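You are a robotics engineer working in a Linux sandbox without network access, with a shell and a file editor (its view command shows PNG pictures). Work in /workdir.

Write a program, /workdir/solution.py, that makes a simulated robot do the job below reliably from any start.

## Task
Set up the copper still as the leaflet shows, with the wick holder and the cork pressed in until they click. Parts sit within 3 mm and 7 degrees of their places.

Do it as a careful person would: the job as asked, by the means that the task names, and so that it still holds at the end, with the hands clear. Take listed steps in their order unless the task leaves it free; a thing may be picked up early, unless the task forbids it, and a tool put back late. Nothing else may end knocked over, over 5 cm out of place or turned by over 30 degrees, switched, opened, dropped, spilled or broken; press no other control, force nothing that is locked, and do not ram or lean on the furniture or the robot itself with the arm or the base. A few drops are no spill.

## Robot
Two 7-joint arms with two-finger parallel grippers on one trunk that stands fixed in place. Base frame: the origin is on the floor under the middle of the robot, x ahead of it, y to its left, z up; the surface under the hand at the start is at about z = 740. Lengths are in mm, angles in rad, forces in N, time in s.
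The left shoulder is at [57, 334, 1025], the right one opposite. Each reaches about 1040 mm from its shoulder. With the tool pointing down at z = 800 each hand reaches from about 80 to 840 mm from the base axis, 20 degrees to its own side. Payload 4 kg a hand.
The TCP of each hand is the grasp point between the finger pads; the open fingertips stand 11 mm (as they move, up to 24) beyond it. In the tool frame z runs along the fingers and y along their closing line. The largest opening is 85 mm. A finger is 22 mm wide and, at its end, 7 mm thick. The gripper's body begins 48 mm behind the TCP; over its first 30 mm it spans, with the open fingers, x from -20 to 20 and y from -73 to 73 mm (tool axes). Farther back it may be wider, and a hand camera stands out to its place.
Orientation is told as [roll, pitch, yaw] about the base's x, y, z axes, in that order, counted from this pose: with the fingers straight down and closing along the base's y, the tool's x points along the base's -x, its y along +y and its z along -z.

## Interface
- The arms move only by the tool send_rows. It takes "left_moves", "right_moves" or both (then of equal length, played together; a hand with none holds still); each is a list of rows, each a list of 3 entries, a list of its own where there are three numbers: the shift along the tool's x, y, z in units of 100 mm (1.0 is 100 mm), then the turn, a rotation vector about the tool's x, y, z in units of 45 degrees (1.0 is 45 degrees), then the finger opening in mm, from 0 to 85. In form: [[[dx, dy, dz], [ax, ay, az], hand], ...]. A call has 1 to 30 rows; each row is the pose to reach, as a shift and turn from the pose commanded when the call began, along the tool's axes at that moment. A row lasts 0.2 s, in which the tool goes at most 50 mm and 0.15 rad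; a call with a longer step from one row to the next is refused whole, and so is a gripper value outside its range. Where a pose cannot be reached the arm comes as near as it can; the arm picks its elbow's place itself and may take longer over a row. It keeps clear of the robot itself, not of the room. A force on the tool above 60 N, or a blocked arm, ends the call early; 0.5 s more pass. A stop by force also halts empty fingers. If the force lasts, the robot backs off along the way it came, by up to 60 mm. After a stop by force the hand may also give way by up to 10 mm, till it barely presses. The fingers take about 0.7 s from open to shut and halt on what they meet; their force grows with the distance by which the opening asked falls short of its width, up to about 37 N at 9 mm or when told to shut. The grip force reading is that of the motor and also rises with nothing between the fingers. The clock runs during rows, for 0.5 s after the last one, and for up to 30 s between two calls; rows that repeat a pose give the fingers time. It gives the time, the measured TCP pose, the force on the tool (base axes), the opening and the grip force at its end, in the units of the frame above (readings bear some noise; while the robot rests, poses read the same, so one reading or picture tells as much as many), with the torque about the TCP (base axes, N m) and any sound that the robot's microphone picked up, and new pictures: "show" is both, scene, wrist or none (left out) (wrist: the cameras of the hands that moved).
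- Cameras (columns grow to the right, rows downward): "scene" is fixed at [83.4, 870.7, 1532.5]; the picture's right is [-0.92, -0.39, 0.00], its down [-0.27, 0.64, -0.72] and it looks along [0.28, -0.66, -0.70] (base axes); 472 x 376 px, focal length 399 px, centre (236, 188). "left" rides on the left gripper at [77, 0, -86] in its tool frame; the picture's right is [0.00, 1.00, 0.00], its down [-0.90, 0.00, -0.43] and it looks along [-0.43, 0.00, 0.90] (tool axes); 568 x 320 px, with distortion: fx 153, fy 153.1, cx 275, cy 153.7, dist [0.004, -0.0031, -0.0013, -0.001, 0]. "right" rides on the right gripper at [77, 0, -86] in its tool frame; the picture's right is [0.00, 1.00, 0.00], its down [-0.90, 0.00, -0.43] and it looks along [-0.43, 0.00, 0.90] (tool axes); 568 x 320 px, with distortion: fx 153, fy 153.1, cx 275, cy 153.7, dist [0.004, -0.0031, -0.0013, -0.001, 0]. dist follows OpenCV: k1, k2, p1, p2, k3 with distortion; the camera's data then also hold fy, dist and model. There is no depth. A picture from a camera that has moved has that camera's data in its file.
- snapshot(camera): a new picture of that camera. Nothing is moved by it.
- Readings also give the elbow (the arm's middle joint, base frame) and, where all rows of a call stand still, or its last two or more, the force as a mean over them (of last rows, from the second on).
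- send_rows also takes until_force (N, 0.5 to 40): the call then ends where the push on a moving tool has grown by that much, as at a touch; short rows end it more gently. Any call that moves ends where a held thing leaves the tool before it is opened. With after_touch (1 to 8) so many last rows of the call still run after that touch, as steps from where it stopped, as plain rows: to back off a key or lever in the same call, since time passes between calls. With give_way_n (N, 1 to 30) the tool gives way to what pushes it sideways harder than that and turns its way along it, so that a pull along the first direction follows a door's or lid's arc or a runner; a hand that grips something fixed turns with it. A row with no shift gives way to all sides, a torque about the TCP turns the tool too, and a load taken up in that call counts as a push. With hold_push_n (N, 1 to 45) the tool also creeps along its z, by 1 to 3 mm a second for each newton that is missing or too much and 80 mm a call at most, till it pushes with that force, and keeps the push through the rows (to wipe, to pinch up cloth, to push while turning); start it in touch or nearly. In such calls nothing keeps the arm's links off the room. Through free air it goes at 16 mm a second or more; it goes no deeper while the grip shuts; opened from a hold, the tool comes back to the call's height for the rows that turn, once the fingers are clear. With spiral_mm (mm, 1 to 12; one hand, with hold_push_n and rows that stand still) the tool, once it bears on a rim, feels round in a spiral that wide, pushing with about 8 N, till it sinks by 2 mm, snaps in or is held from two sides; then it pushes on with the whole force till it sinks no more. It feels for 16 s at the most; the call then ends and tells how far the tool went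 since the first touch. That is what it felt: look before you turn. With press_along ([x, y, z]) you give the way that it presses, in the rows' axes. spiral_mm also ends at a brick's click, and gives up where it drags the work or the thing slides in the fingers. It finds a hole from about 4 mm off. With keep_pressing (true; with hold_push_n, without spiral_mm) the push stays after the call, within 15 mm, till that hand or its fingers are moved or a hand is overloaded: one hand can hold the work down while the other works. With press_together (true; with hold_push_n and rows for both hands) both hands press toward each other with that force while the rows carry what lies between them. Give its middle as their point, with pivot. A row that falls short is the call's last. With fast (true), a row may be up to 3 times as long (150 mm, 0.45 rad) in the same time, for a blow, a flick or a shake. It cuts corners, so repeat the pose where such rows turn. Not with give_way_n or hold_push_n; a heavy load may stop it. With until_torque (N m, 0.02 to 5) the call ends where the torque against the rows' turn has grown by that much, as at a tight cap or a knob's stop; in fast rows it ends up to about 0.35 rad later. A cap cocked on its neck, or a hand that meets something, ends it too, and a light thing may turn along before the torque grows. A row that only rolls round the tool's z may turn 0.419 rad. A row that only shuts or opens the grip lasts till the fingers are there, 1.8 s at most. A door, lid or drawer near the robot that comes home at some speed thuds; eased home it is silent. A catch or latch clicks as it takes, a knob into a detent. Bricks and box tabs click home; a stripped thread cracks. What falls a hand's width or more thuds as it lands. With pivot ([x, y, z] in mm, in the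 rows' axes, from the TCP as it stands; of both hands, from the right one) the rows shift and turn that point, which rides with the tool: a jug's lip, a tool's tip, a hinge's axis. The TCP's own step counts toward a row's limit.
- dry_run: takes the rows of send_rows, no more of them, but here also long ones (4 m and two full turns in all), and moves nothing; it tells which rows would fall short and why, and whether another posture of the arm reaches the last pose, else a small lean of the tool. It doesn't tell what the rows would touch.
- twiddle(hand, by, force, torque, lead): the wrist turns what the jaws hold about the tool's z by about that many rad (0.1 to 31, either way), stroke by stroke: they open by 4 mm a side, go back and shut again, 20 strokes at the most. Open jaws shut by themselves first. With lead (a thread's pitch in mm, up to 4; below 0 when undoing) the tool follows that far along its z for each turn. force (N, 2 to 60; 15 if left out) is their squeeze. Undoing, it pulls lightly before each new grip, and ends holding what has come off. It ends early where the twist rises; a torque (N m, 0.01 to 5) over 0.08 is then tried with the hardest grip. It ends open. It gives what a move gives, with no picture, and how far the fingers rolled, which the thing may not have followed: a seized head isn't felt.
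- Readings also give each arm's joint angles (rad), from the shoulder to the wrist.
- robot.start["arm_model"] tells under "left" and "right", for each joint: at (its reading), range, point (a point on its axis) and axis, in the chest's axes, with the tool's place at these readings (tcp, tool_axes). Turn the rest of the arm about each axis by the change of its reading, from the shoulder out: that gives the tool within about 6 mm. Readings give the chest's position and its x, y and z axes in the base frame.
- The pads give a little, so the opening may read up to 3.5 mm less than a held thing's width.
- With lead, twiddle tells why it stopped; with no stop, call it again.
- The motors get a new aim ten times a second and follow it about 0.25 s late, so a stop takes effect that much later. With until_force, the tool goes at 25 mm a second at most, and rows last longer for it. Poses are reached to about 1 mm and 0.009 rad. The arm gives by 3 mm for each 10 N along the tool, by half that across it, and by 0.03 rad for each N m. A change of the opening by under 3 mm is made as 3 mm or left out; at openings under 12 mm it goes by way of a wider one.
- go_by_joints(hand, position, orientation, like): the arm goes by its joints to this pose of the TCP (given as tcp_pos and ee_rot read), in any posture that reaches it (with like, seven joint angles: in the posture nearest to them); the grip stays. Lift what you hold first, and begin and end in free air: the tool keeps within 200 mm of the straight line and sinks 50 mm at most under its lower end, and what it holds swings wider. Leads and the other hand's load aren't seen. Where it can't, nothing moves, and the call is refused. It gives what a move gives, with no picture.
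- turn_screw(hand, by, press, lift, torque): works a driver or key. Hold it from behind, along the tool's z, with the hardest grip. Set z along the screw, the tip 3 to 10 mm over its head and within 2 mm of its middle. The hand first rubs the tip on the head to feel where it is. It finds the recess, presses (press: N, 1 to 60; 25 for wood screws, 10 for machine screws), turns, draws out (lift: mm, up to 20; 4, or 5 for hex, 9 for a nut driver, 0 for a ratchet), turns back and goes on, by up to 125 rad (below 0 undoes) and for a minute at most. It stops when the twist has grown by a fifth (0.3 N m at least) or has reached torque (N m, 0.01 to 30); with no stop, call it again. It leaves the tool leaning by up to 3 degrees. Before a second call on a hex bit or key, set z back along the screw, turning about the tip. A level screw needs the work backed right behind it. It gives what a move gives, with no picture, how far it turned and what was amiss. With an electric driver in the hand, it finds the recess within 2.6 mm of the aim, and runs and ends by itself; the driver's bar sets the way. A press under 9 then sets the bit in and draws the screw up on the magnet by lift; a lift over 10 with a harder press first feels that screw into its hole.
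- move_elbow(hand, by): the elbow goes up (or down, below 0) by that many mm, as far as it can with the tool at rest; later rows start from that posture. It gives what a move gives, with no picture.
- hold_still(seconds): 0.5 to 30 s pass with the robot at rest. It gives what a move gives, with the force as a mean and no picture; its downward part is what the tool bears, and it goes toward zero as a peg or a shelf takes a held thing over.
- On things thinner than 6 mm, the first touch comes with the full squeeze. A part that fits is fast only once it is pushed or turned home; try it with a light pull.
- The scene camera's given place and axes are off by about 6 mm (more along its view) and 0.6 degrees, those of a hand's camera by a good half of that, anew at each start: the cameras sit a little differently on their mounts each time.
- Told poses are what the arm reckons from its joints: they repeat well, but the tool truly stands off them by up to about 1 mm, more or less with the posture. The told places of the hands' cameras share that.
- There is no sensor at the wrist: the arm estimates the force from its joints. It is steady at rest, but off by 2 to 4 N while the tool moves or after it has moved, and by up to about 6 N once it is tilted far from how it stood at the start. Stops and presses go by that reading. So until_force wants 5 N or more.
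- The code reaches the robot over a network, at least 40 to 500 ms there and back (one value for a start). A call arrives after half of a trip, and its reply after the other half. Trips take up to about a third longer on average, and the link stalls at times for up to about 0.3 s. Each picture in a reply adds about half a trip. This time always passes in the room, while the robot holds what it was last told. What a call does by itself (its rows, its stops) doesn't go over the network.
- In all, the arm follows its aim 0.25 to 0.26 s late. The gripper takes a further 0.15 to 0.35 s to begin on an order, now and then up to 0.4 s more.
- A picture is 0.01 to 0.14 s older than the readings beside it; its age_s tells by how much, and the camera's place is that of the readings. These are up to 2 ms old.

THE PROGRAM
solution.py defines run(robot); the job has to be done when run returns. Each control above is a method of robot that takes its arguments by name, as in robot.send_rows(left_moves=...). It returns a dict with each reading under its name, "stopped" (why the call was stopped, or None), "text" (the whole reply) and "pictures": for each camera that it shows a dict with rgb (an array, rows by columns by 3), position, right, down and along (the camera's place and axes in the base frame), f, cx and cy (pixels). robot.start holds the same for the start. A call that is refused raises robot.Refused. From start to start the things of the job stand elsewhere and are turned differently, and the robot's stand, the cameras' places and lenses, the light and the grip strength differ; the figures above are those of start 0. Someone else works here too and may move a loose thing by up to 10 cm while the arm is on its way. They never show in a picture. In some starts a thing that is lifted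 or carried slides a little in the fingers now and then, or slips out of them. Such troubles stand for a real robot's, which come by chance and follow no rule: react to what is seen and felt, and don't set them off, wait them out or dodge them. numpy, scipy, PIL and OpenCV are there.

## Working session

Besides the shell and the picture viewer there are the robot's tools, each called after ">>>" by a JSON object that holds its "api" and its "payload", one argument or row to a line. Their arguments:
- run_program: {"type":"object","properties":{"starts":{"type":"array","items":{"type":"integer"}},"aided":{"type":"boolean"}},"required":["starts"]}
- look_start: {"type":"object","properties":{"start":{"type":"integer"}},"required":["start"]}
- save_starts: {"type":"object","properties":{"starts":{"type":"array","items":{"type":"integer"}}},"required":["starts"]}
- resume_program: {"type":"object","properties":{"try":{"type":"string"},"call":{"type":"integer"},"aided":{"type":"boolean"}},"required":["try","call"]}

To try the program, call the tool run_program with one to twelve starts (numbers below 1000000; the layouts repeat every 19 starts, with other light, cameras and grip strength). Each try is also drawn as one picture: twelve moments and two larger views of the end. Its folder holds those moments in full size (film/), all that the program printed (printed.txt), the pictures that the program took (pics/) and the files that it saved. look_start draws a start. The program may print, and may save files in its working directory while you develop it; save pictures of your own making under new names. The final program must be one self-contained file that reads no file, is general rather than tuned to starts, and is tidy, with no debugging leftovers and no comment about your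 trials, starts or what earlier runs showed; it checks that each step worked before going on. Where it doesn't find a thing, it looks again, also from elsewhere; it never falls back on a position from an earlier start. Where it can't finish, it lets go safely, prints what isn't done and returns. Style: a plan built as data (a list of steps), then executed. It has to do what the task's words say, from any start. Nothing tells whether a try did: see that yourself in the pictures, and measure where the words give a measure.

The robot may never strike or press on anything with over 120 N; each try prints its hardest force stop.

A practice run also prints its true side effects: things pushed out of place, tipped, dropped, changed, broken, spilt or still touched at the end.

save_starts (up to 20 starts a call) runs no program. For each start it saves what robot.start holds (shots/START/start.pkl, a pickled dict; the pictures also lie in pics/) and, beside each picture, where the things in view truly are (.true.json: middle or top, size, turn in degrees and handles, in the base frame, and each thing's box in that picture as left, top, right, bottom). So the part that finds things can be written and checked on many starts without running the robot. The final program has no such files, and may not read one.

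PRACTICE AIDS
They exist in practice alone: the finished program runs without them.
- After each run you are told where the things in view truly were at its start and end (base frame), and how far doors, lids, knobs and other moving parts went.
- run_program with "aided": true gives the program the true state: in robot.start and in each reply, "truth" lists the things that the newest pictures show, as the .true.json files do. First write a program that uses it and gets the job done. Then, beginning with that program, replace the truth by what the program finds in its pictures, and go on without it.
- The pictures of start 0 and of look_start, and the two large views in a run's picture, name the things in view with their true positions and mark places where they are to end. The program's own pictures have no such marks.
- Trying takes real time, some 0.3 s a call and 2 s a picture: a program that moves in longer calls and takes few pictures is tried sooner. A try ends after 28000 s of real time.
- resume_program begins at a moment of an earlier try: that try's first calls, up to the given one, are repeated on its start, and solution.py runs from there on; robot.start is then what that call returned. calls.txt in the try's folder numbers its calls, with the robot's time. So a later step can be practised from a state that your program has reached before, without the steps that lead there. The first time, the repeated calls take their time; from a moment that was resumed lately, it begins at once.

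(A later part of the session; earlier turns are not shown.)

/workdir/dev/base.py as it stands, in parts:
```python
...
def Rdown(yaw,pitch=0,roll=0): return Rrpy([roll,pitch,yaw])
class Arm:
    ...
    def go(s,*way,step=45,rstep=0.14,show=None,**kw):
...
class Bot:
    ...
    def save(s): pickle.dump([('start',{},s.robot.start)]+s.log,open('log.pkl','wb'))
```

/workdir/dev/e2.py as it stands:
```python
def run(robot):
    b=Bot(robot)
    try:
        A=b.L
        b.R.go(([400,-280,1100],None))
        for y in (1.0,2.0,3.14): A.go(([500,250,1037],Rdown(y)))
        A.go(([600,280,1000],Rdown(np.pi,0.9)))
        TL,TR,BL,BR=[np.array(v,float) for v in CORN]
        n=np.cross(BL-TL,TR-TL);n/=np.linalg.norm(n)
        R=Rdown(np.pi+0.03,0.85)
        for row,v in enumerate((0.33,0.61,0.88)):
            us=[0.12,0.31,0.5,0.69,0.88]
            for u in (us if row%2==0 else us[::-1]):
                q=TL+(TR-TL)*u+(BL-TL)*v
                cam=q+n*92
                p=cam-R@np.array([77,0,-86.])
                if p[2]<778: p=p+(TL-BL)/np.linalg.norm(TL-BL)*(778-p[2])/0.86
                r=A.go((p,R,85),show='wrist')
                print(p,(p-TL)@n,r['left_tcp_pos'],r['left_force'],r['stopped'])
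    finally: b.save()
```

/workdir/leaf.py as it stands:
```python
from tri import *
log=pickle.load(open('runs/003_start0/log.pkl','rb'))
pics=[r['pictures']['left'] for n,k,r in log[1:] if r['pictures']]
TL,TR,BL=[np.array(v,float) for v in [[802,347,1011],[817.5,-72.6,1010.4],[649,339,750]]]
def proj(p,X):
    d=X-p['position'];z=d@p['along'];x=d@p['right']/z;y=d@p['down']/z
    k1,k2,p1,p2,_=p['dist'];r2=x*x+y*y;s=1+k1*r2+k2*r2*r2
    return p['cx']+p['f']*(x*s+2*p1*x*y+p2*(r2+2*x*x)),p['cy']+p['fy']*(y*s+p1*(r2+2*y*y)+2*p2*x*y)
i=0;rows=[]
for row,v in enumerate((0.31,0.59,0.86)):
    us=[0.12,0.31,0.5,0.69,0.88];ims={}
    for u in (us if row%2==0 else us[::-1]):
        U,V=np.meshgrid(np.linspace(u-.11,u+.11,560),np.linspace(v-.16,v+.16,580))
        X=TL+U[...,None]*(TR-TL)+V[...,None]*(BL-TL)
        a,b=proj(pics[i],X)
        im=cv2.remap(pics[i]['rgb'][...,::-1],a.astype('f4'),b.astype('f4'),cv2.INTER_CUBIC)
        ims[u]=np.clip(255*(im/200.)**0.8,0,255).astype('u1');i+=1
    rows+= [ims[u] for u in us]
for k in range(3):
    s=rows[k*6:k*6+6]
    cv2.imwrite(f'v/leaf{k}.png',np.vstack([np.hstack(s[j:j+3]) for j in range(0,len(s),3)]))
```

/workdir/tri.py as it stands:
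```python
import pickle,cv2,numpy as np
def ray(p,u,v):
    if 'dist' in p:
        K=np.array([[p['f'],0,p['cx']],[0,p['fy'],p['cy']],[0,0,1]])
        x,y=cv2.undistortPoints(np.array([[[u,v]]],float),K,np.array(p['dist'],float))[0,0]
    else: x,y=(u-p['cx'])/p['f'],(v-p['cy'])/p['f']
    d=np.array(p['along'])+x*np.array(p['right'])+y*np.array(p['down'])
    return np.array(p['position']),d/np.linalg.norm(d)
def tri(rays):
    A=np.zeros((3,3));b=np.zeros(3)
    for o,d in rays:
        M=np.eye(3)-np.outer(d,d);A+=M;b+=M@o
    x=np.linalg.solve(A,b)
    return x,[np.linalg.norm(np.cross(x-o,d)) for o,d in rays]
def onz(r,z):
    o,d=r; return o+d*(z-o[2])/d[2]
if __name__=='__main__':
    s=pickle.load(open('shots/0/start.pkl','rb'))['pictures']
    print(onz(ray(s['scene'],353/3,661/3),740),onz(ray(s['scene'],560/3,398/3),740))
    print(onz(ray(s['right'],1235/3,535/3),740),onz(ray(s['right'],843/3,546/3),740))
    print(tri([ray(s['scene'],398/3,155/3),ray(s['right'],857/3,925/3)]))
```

View /workdir/v/leaf0.png

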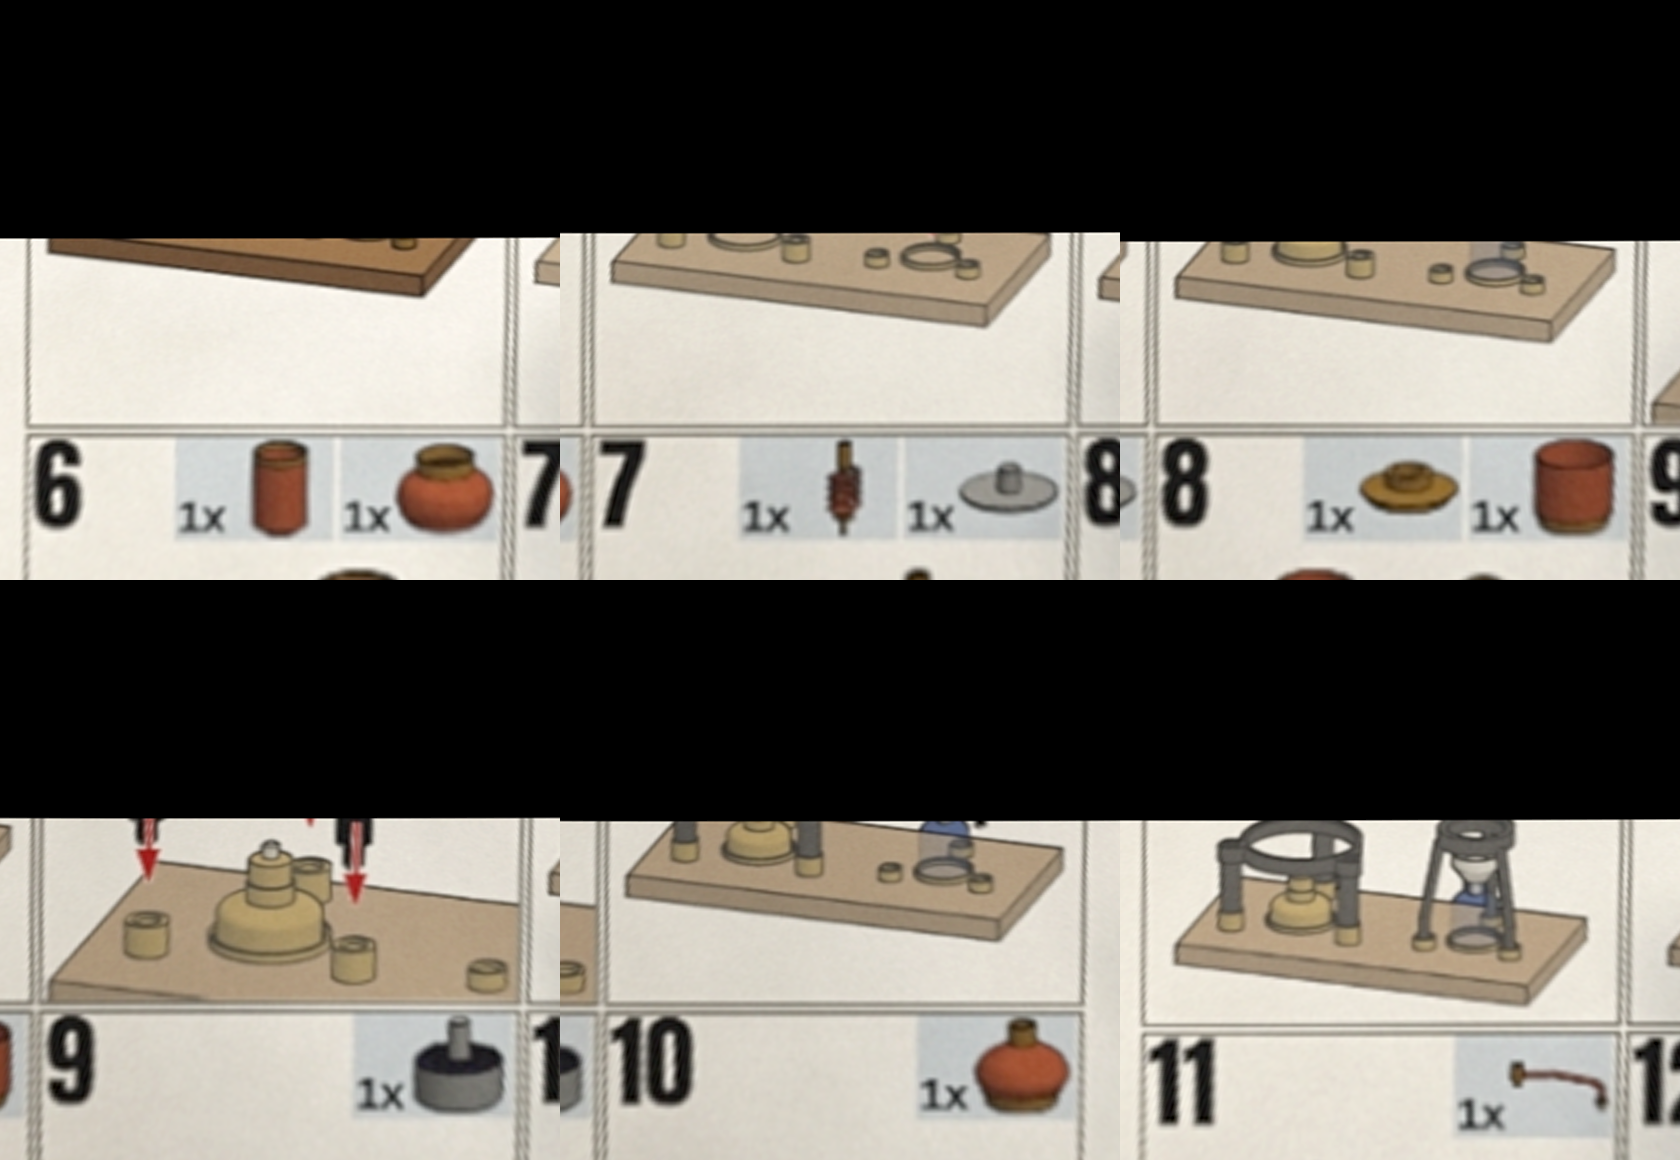

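View /workdir/v/leaf1.png

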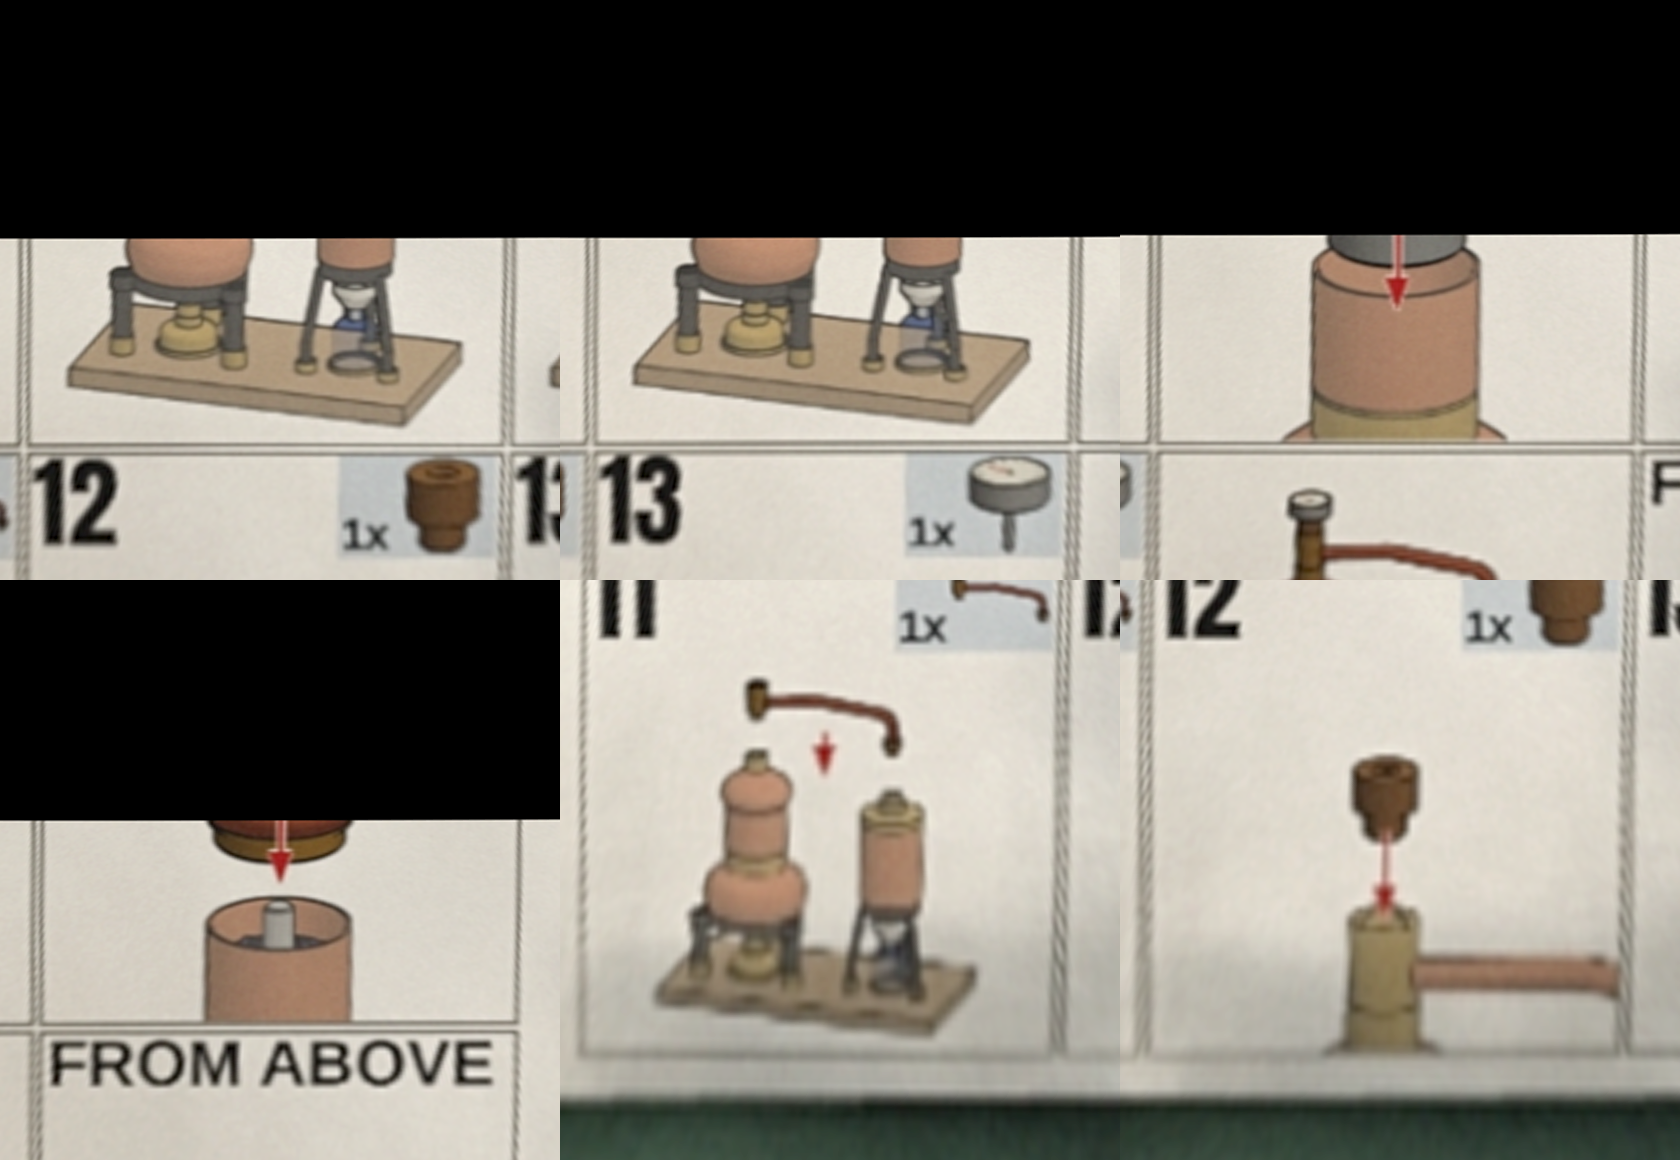

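View /workdir/v/leaf2.png

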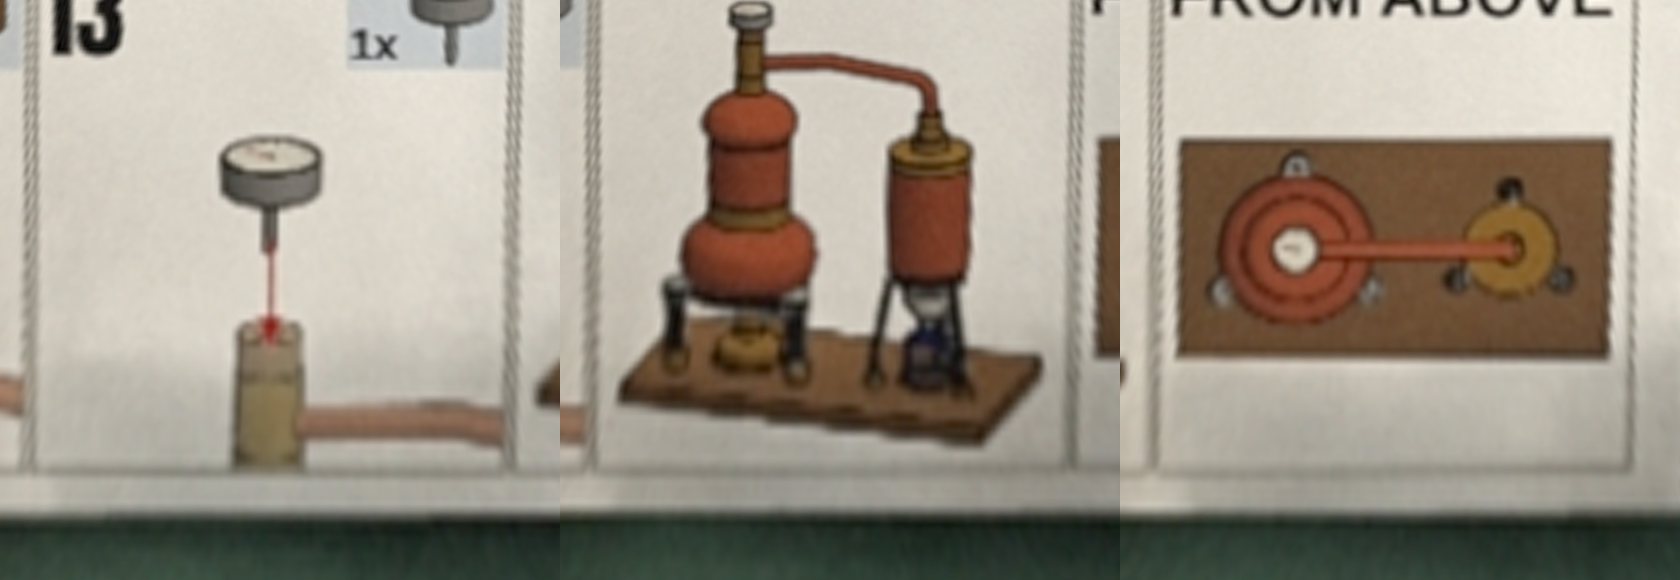

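```bash
cd /workdir; sed -i 's/enumerate((0.33,0.61,0.88))/enumerate((0.13,0.41,0.68))/' dev/e2.py;  (cat dev/base.py; echo "CORN=[[802,347,1011],[817.5,-72.6,1010.4],[649,339,750],[665,-81,750]]"; cat dev/e2.py) > solution.py; sed -i 's/003_start0/004_start0/; s/v-.16,v+.16,580/v-.145,v+.145,520/; s/(0.31,0.59,0.86)/(0.28,0.56,0.83)/' leaf.py
```

```text
(no output)
```

>>> {"api": "run_program", "payload": {
  "starts": [0]
}}

```text
start 0: the program ran to its end; ended at 35 s after 20 calls; force stops 0; side effects: none; picture: runs/004_start0/film.png
truly, at the start (base frame, mm): still board middle [531.0, 116.0, 756.0], turned 97.0 degrees; spirit lamp middle [465.0, 602.0, 753.0], turned 108.0 degrees; iron leg middle [274.0, 250.0, 786.0], turned -90.0 degrees; iron leg middle [275.0, 203.0, 786.0], turned -90.0 degrees; iron leg middle [275.0, 156.0, 786.0], turned -90.0 degrees; trivet ring middle [605.0, 539.0, 746.0], turned -30.0 degrees; copper boiler middle [491.0, 336.0, 774.0], turned 95.0 degrees; sieve plate middle [300.0, 328.0, 748.0], turned 86.0 degrees; copper column middle [383.0, 351.0, 768.0], turned 27.0 degrees; lavender basket middle [434.0, 524.0, 763.0], turned 78.0 degrees; onion dome middle [296.0, 514.0, 770.0], turned -18.0 degrees; blue flask middle [217.0, 224.0, 765.0], turned -180.0 degrees; small funnel middle [389.0, -20.0, 756.0], turned 124.0 degrees; cooler tripod middle [440.0, -145.0, 786.0], turned -7.0 degrees; cooler can middle [479.0, -247.0, 787.0], turned -6.0 degrees; cooling coil middle [262.0, -265.0, 761.0], turned 99.0 degrees
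truly, at the end (base frame, mm): still board middle [531.0, 116.0, 756.0], turned 97.0 degrees; spirit lamp middle [465.0, 602.0, 753.0], turned 108.0 degrees; iron leg middle [274.0, 250.0, 786.0], turned -90.0 degrees; iron leg middle [275.0, 203.0, 786.0], turned -90.0 degrees; iron leg middle [275.0, 156.0, 786.0], turned -90.0 degrees; trivet ring middle [605.0, 539.0, 746.0], turned -30.0 degrees; copper boiler middle [491.0, 336.0, 774.0], turned 95.0 degrees; sieve plate middle [300.0, 328.0, 748.0], turned 86.0 degrees; copper column middle [383.0, 351.0, 768.0], turned 27.0 degrees; lavender basket middle [434.0, 524.0, 763.0], turned 78.0 degrees; onion dome middle [296.0, 514.0, 770.0], turned -18.0 degrees; blue flask middle [217.0, 224.0, 765.0], turned -180.0 degrees; small funnel middle [389.0, -20.0, 756.0], turned 124.0 degrees; cooler tripod middle [440.0, -145.0, 786.0], turned -7.0 degrees; cooler can middle [479.0, -247.0, 787.0], turned -6.0 degrees; cooling coil middle [262.0, -265.0, 761.0], turned 99.0 degrees
[718.46915921 293.02626649 908.96069969] 22.092933293919174 [719.4, 293.6, 909.3] [0.6, -1.2, -2.1] None
[721.41415921 213.30226649 908.84669969] 22.092933293919227 [721.5, 213.6, 909.4] [1.2, -3.0, -1.4] None
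[724.35915921 133.57826649 908.73269969] 22.09293329391928 [725.0, 134.2, 909.0] [1.3, 0.2, -1.8] None
[727.30415921  53.85426649 908.61869969] 22.09293329391922 [728.0, 53.8, 908.8] [1.4, -1.4, -0.4] None
[730.24915921 -25.86973351 908.50469969] 22.092933293919273 [731.3, -25.0, 908.4] [2.4, -0.7, 1.2] None
[687.40915921 -28.10973351 835.42469969] 22.092933293919213 [688.0, -27.6, 835.7] [0.5, -0.7, 0.0] None
[684.46415921  51.61426649 835.53869969] 22.092933293919177 [684.8, 51.6, 835.0] [0.3, -3.9, -0.5] None
[681.51915921 131.33826649 835.65269969] 22.092933293919224 [682.0, 130.7, 834.7] [-0.3, -1.5, -0.8] None
[678.57415921 211.06226649 835.76669969] 22.092933293919298 [679.2, 211.1, 835.3] [0.5, -2.7, -1.7] None
[675.62915921 290.78626649 835.88069969] 22.092933293919245 [676.0, 291.0, 835.7] [1.3, -1.8, -2.2] None
[641.71965916 289.01322073 778.03508197] 22.092933293919163 [641.9, 289.2, 778.5] [1.5, -0.9, 0.1] None
[644.73167297 209.29272472 778.03539964] 22.09293329391919 [645.2, 208.6, 778.1] [-0.2, -1.6, -0.9] None
[647.74368678 129.57222871 778.03571732] 22.092933293919167 [648.2, 130.8, 778.6] [-0.3, -3.0, 0.2] None
[650.7557006  49.8517327 778.036035 ] 22.09293329391908 [651.0, 50.4, 778.3] [0.3, -2.1, -1.4] None
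[653.76771441 -29.86876331 778.03635268] 22.092933293919224 [654.1, -29.8, 778.4] [0.6, -1.9, -1.0] None
```

```bash
cd /workdir; python3 leaf.py
```

```text
(no output)
```

View /workdir/v/leaf0.png

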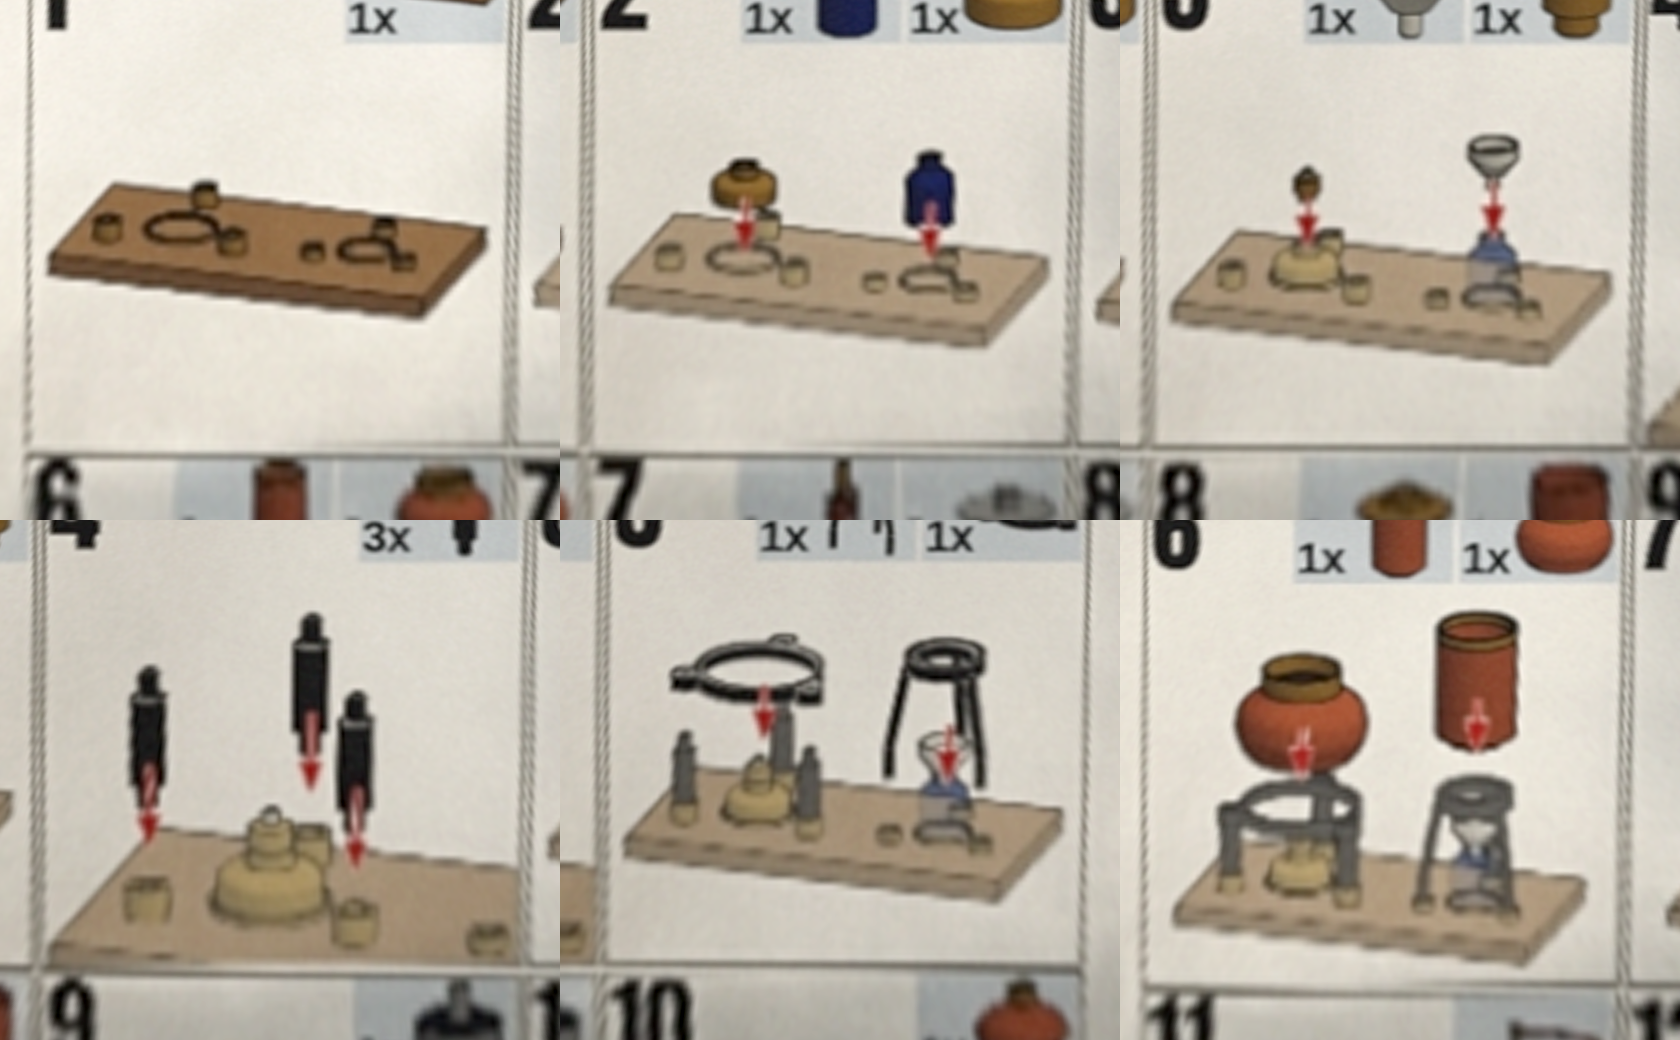

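View /workdir/v/leaf1.png

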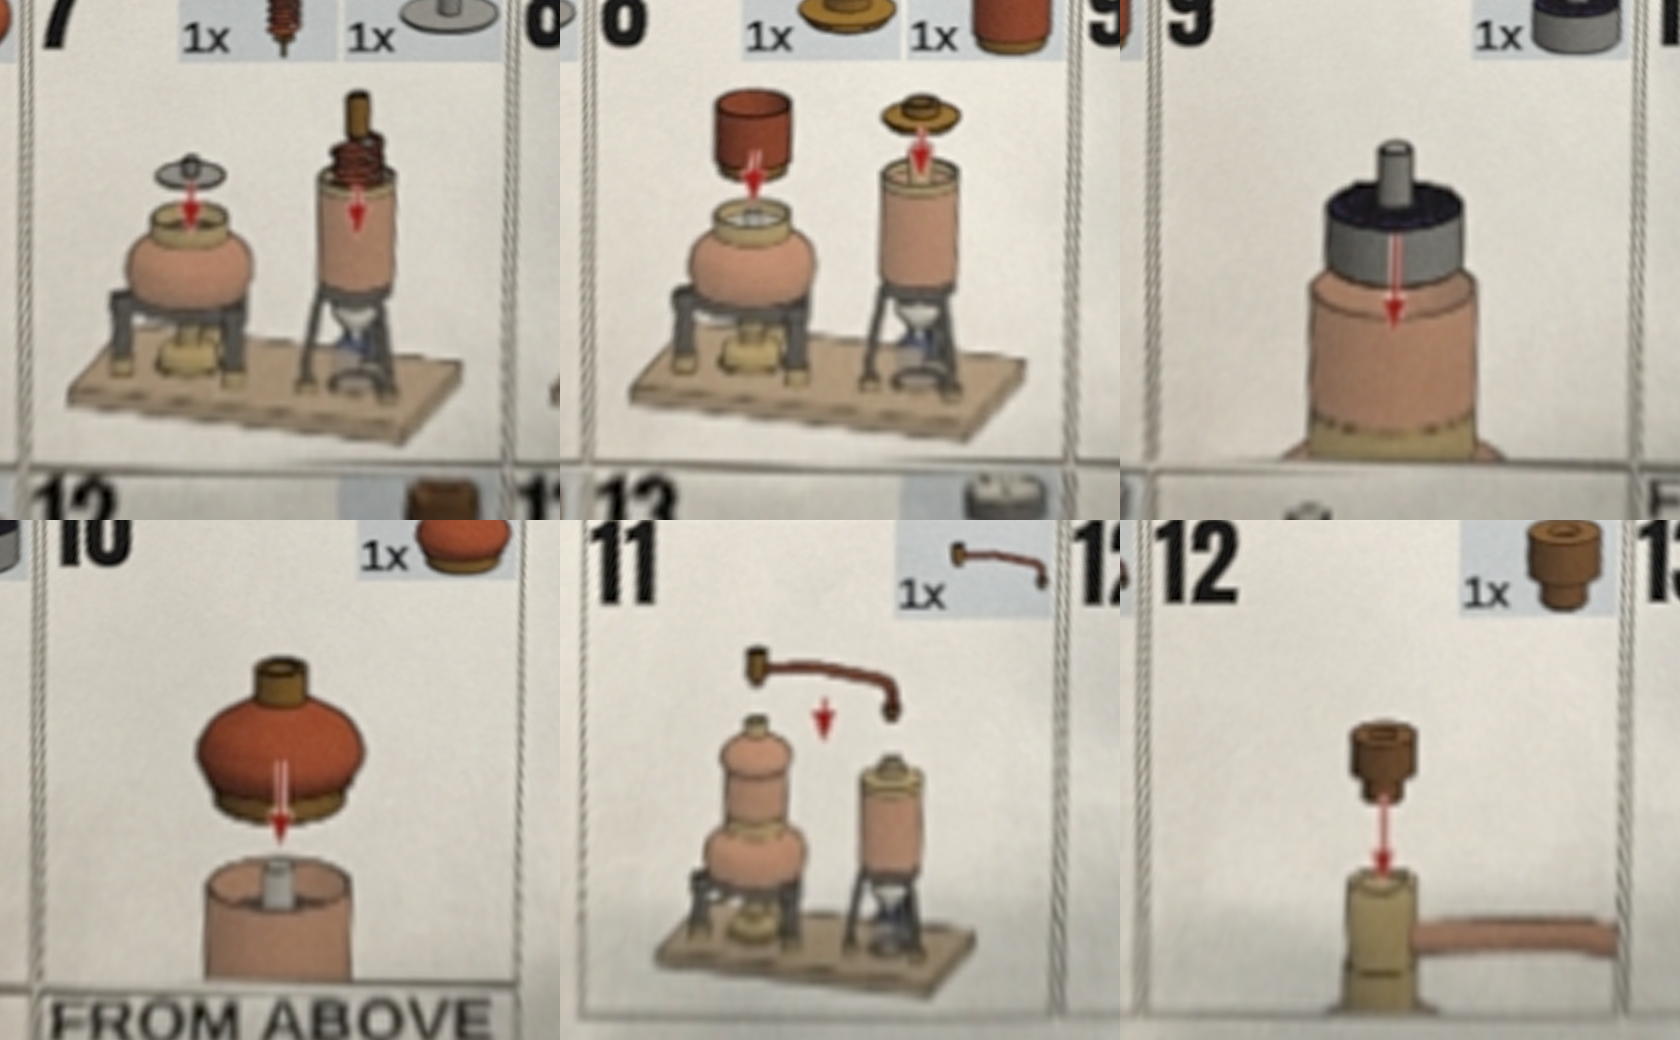

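View /workdir/v/leaf2.png

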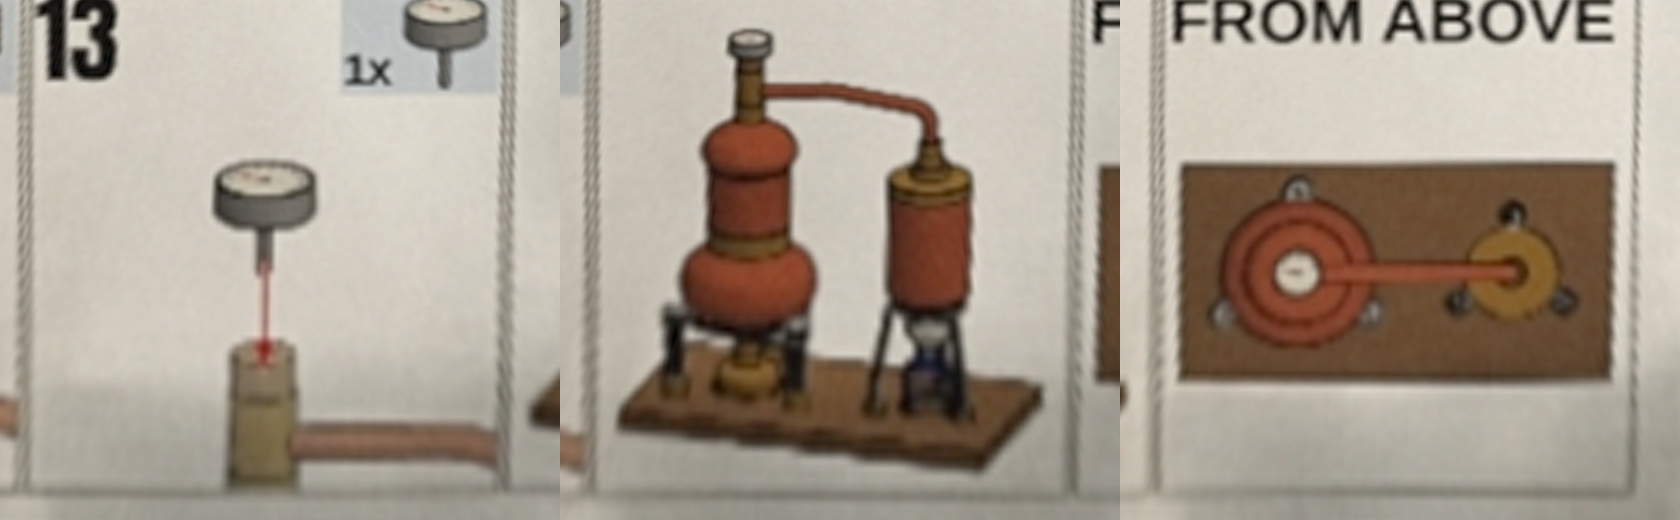

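```bash
cd /workdir
python3 - <<'E'
import pickle,cv2,numpy as np,json
ims=[]
for i in range(19):
    s=pickle.load(open(f'shots/{i}/start.pkl','rb'))
    T=json.load(open(f'shots/{i}/pics/000_scene.true.json'))['things']
    p=s['pictures']['right'];q=s['pictures']['left']
    print(i,p['cx'],p['cy'],q['cx'],q['dist'],T[0]['foot_top_z'],T[0]['size'],len(T),[t['size'] for t in T[1:3]], np.round(p['position']-s['right_tcp_pos'],1), np.round(q['position']-s['left_tcp_pos'],1))
    im=p['rgb'][:240,:,::-1].copy()
    cv2.putText(im,str(i),(5,25),0,0.8,(0,0,255),2)
    ims.append(im)
cv2.imwrite('v/m0.png',np.vstack([np.hstack(ims[j:j+3]) for j in range(1,19,3)]))
E
```

```text
0 275.0 153.7 275.0 [ 0.004  -0.0031 -0.0013 -0.001   0.    ] [740.0, 772.0] [270.0, 140.0, 32.0] 16 [[44.0, 44.0, 27.0], [15.0, 15.0, 64.0]] [-76.3   0.   86.4] [-76.9  -0.6  86.7]
1 275.0 153.7 275.0 [ 0.004  -0.0031 -0.0013 -0.001   0.    ] [740.0, 772.0] [270.0, 140.0, 32.0] 16 [[44.0, 44.0, 27.0], [15.0, 15.0, 64.0]] [-76.8   0.7  86.5] [-76.1   0.   86.5]
2 275.0 153.7 275.0 [ 0.004  -0.0031 -0.0013 -0.001   0.    ] [740.0, 772.0] [270.0, 140.0, 32.0] 16 [[44.0, 44.0, 27.0], [15.0, 15.0, 64.0]] [-78.2  -0.3  86.5] [-75.6   0.7  85.2]
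3 275.0 153.7 275.0 [ 0.004  -0.0031 -0.0013 -0.001   0.    ] [740.0, 772.0] [270.0, 140.0, 32.0] 16 [[44.0, 44.0, 27.0], [15.0, 15.0, 64.0]] [-77.1   0.7  86.7] [-76.2  -0.3  86.2]
4 275.0 153.7 275.0 [ 0.004  -0.0031 -0.0013 -0.001   0.    ] [740.0, 772.0] [270.0, 140.0, 32.0] 16 [[44.0, 44.0, 27.0], [15.0, 15.0, 64.0]] [-75.8  -0.6  86.6] [-77.   -0.7  86.6]
5 275.0 153.7 275.0 [ 0.004  -0.0031 -0.0013 -0.001   0.    ] [740.0, 772.0] [270.0, 140.0, 32.0] 16 [[44.0, 44.0, 27.0], [15.0, 15.0, 64.0]] [-76.1  -1.2  86.8] [-77.4  -0.5  86.8]
6 275.0 153.7 275.0 [ 0.004  -0.0031 -0.0013 -0.001   0.    ] [740.0, 772.0] [270.0, 140.0, 32.0] 16 [[44.0, 44.0, 27.0], [15.0, 15.0, 64.0]] [-75.8  -0.4  86.6] [-77.5  -0.8  86.8]
7 275.0 153.7 275.0 [ 0.004  -0.0031 -0.0013 -0.001   0.    ] [740.0, 772.0] [270.0, 140.0, 32.0] 16 [[44.0, 44.0, 27.0], [15.0, 15.0, 64.0]] [-77.   -0.9  86.4] [-77.3   0.4  86.4]
8 275.0 153.7 275.0 [ 0.004  -0.0031 -0.0013 -0.001   0.    ] [740.0, 772.0] [270.0, 140.0, 32.0] 16 [[44.0, 44.0, 27.0], [15.0, 15.0, 64.0]] [-76.8   0.9  86.3] [-76.5  -0.4  86.6]
9 275.0 153.7 275.0 [ 0.004  -0.0031 -0.0013 -0.001   0.    ] [740.0, 772.0] [270.0, 140.0, 32.0] 16 [[44.0, 44.0, 27.0], [15.0, 15.0, 64.0]] [-76.1   0.6  86.6] [-76.6  -0.8  86.6]
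10 275.0 153.7 275.0 [ 0.004  -0.0031 -0.0013 -0.001   0.    ] [740.0, 772.0] [270.0, 140.0, 32.0] 16 [[44.0, 44.0, 27.0], [15.0, 15.0, 64.0]] [-75.9   0.3  86.4] [-77.1  -0.7  86.3]
11 275.0 153.7 275.0 [ 0.004  -0.0031 -0.0013 -0.001   0.    ] [740.0, 772.0] [270.0, 140.0, 32.0] 16 [[44.0, 44.0, 27.0], [15.0, 15.0, 64.0]] [-77.   -0.7  86.5] [-77.    0.5  86.4]
12 275.0 153.7 275.0 [ 0.004  -0.0031 -0.0013 -0.001   0.    ] [740.0, 772.0] [270.0, 140.0, 32.0] 16 [[44.0, 44.0, 27.0], [15.0, 15.0, 64.0]] [-77.4   1.1  86.5] [-76.2  -0.3  86.4]
13 275.0 153.7 275.0 [ 0.004  -0.0031 -0.0013 -0.001   0.    ] [740.0, 772.0] [270.0, 140.0, 32.0] 16 [[44.0, 44.0, 27.0], [15.0, 15.0, 64.0]] [-76.7   1.   86.3] [-76.3  -0.4  86.5]
14 275.0 153.7 275.0 [ 0.004  -0.0031 -0.0013 -0.001   0.    ] [740.0, 772.0] [270.0, 140.0, 32.0] 16 [[44.0, 44.0, 27.0], [15.0, 15.0, 64.0]] [-78.1  -0.5  86.3] [-77.    0.6  86.4]
15 275.0 153.7 275.0 [ 0.004  -0.0031 -0.0013 -0.001   0.    ] [740.0, 772.0] [270.0, 140.0, 32.0] 16 [[44.0, 44.0, 27.0], [15.0, 15.0, 64.0]] [-77.    0.9  86.6] [-76.1  -0.2  86.4]
16 275.0 153.7 275.0 [ 0.004  -0.0031 -0.0013 -0.001   0.    ] [740.0, 772.0] [270.0, 140.0, 32.0] 16 [[44.0, 44.0, 27.0], [15.0, 15.0, 64.0]] [-77.6  -0.5  86.5] [-76.9   0.6  86.4]
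17 275.0 153.7 275.0 [ 0.004  -0.0031 -0.0013 -0.001   0.    ] [740.0, 772.0] [270.0, 140.0, 32.0] 16 [[44.0, 44.0, 27.0], [15.0, 15.0, 64.0]] [-77.2  -1.2  86.4] [-77.6   0.3  86.1]
18 275.0 153.7 275.0 [ 0.004  -0.0031 -0.0013 -0.001   0.    ] [740.0, 772.0] [270.0, 140.0, 32.0] 16 [[44.0, 44.0, 27.0], [15.0, 15.0, 64.0]] [-76.    0.7  86.7] [-76.5  -0.6  86.3]
```

View /workdir/v/m0.png

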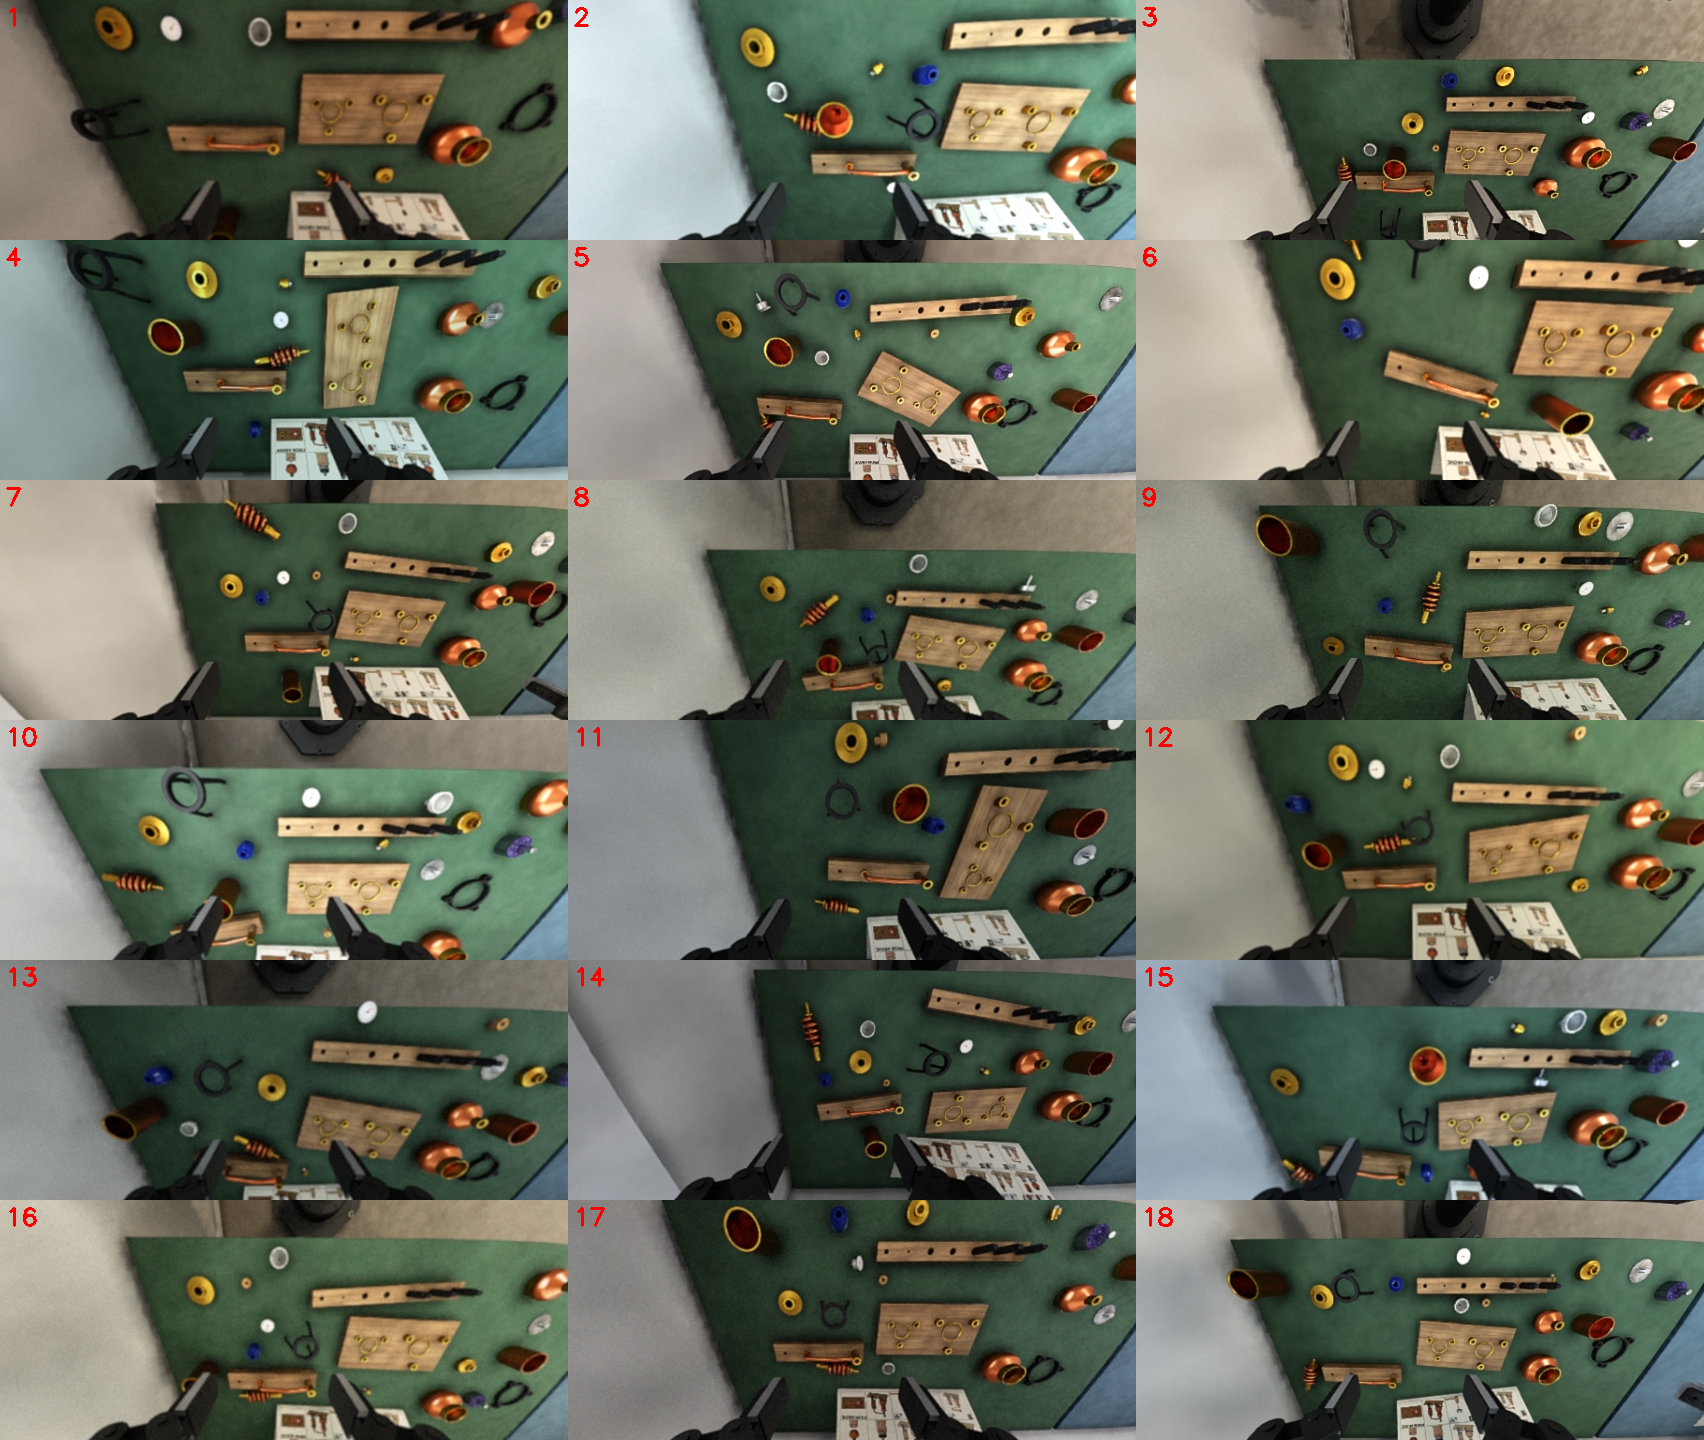

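```bash
cd /workdir; python3 - <<'E'
from tri import *
s=pickle.load(open('shots/0/start.pkl','rb'))['pictures']
for n,u,v,z in [('wick',1337,132,748),('cork',1105,207,760),('thermo',1007,282,770),('lid',505,358,750),('pipehead',827,505,830),('pipeend',685,497,790),('funnel',925,267,773)]:
    print(n,onz(ray(s['right'],u/3-.33,v/3-.33),z).round())
E
cat > dev/e3.py <<'E'
CAM=np.array([77,0,-86.])
def view(A,target,dist,yaw,lean,off=-0.2,tag=''):
    # lean: angle of the line of sight from the vertical; off: sight angle from the tool z
    R=Rot.from_euler('z',yaw).as_matrix()@Rdown(0,-(lean+off))
    d=Rot.from_euler('z',yaw).as_matrix()@np.array([np.sin(lean),0,-np.cos(lean)])
    p=np.array(target)-d*dist-R@CAM
    zs=max(p[2],A.p[2],900)
    way=[([A.p[0],A.p[1],zs],None),([p[0],p[1],zs],R),(p,R)]
    if abs(Rot.from_matrix(A.R.T@R).magnitude())>2.5: print('big turn')
    r=A.go(*way,show='wrist')
    r['tag']=tag
    print(tag,p.round(),r[A.n+'_tcp_pos'],r[A.n+'_force'],r['stopped'],r[A.n+'_joint angles'])
def run(robot):
    b=Bot(robot)
    try:
        L,R=b.L,b.R
        R.go(([400,-280,1100],None))
        for A in (L,R):
            for yaw in (0.4,1.2,2.0,2.8,3.6):
                view(A,[531,116,756],200,yaw,0.3,-0.3,'board')
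            for yaw in (3.1,1.6,0.4):
                view(A,[531,116,756],200,yaw,0.0 if yaw!=1.6 else 0.8,-0.4,'board')
            view(A,[538,56,756],130,0.4,0.1,-0.1,'board')
            view(A,[523,181,756],130,0.4,0.1,-0.1,'board')
            if A is L:
                for n,t in [('boiler',[491,336,809]),('ring',[605,539,752]),('lamp',[465,602,767]),('basket',[434,524,786]),('dome',[296,514,800]),('column',[383,351,796]),('plate',[300,328,757]),('wick',[318,277,790]),('leg',[275,203,818]),('flask',[217,224,790])]:
                    view(A,t,120,1.5,0.1,-0.1,n)
                    view(A,t,140,1.5,0.6,-0.4,n)
                L.go(([L.p[0],L.p[1],1000],None),([400,350,1000],Rdown(1.0)))
        for n,t in [('cork',[352,85,760]),('thermo',[398,25,770]),('funnel',[389,-20,773]),('tripod',[440,-145,832]),('can',[479,-247,834]),('lid',[458,-335,790]),('coil',[262,-265,784]),('pipe',[575,-120,830])]:
            y=0.2 if n=='lid' else 1.0
            view(R,t,120,y,0.1,-0.1,n)
            view(R,t,150,y,0.6,-0.4,n)
    finally: b.save()
E
cat dev/base.py dev/e3.py > solution.py
```

```text
wick [299. 284. 748.]
cork [349. 117. 760.]
thermo [402.  48. 770.]
lid [ 467. -381.  750.]
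pipehead [571. -95. 830.]
pipeend [ 586. -226.  790.]
funnel [391. -19. 773.]
```

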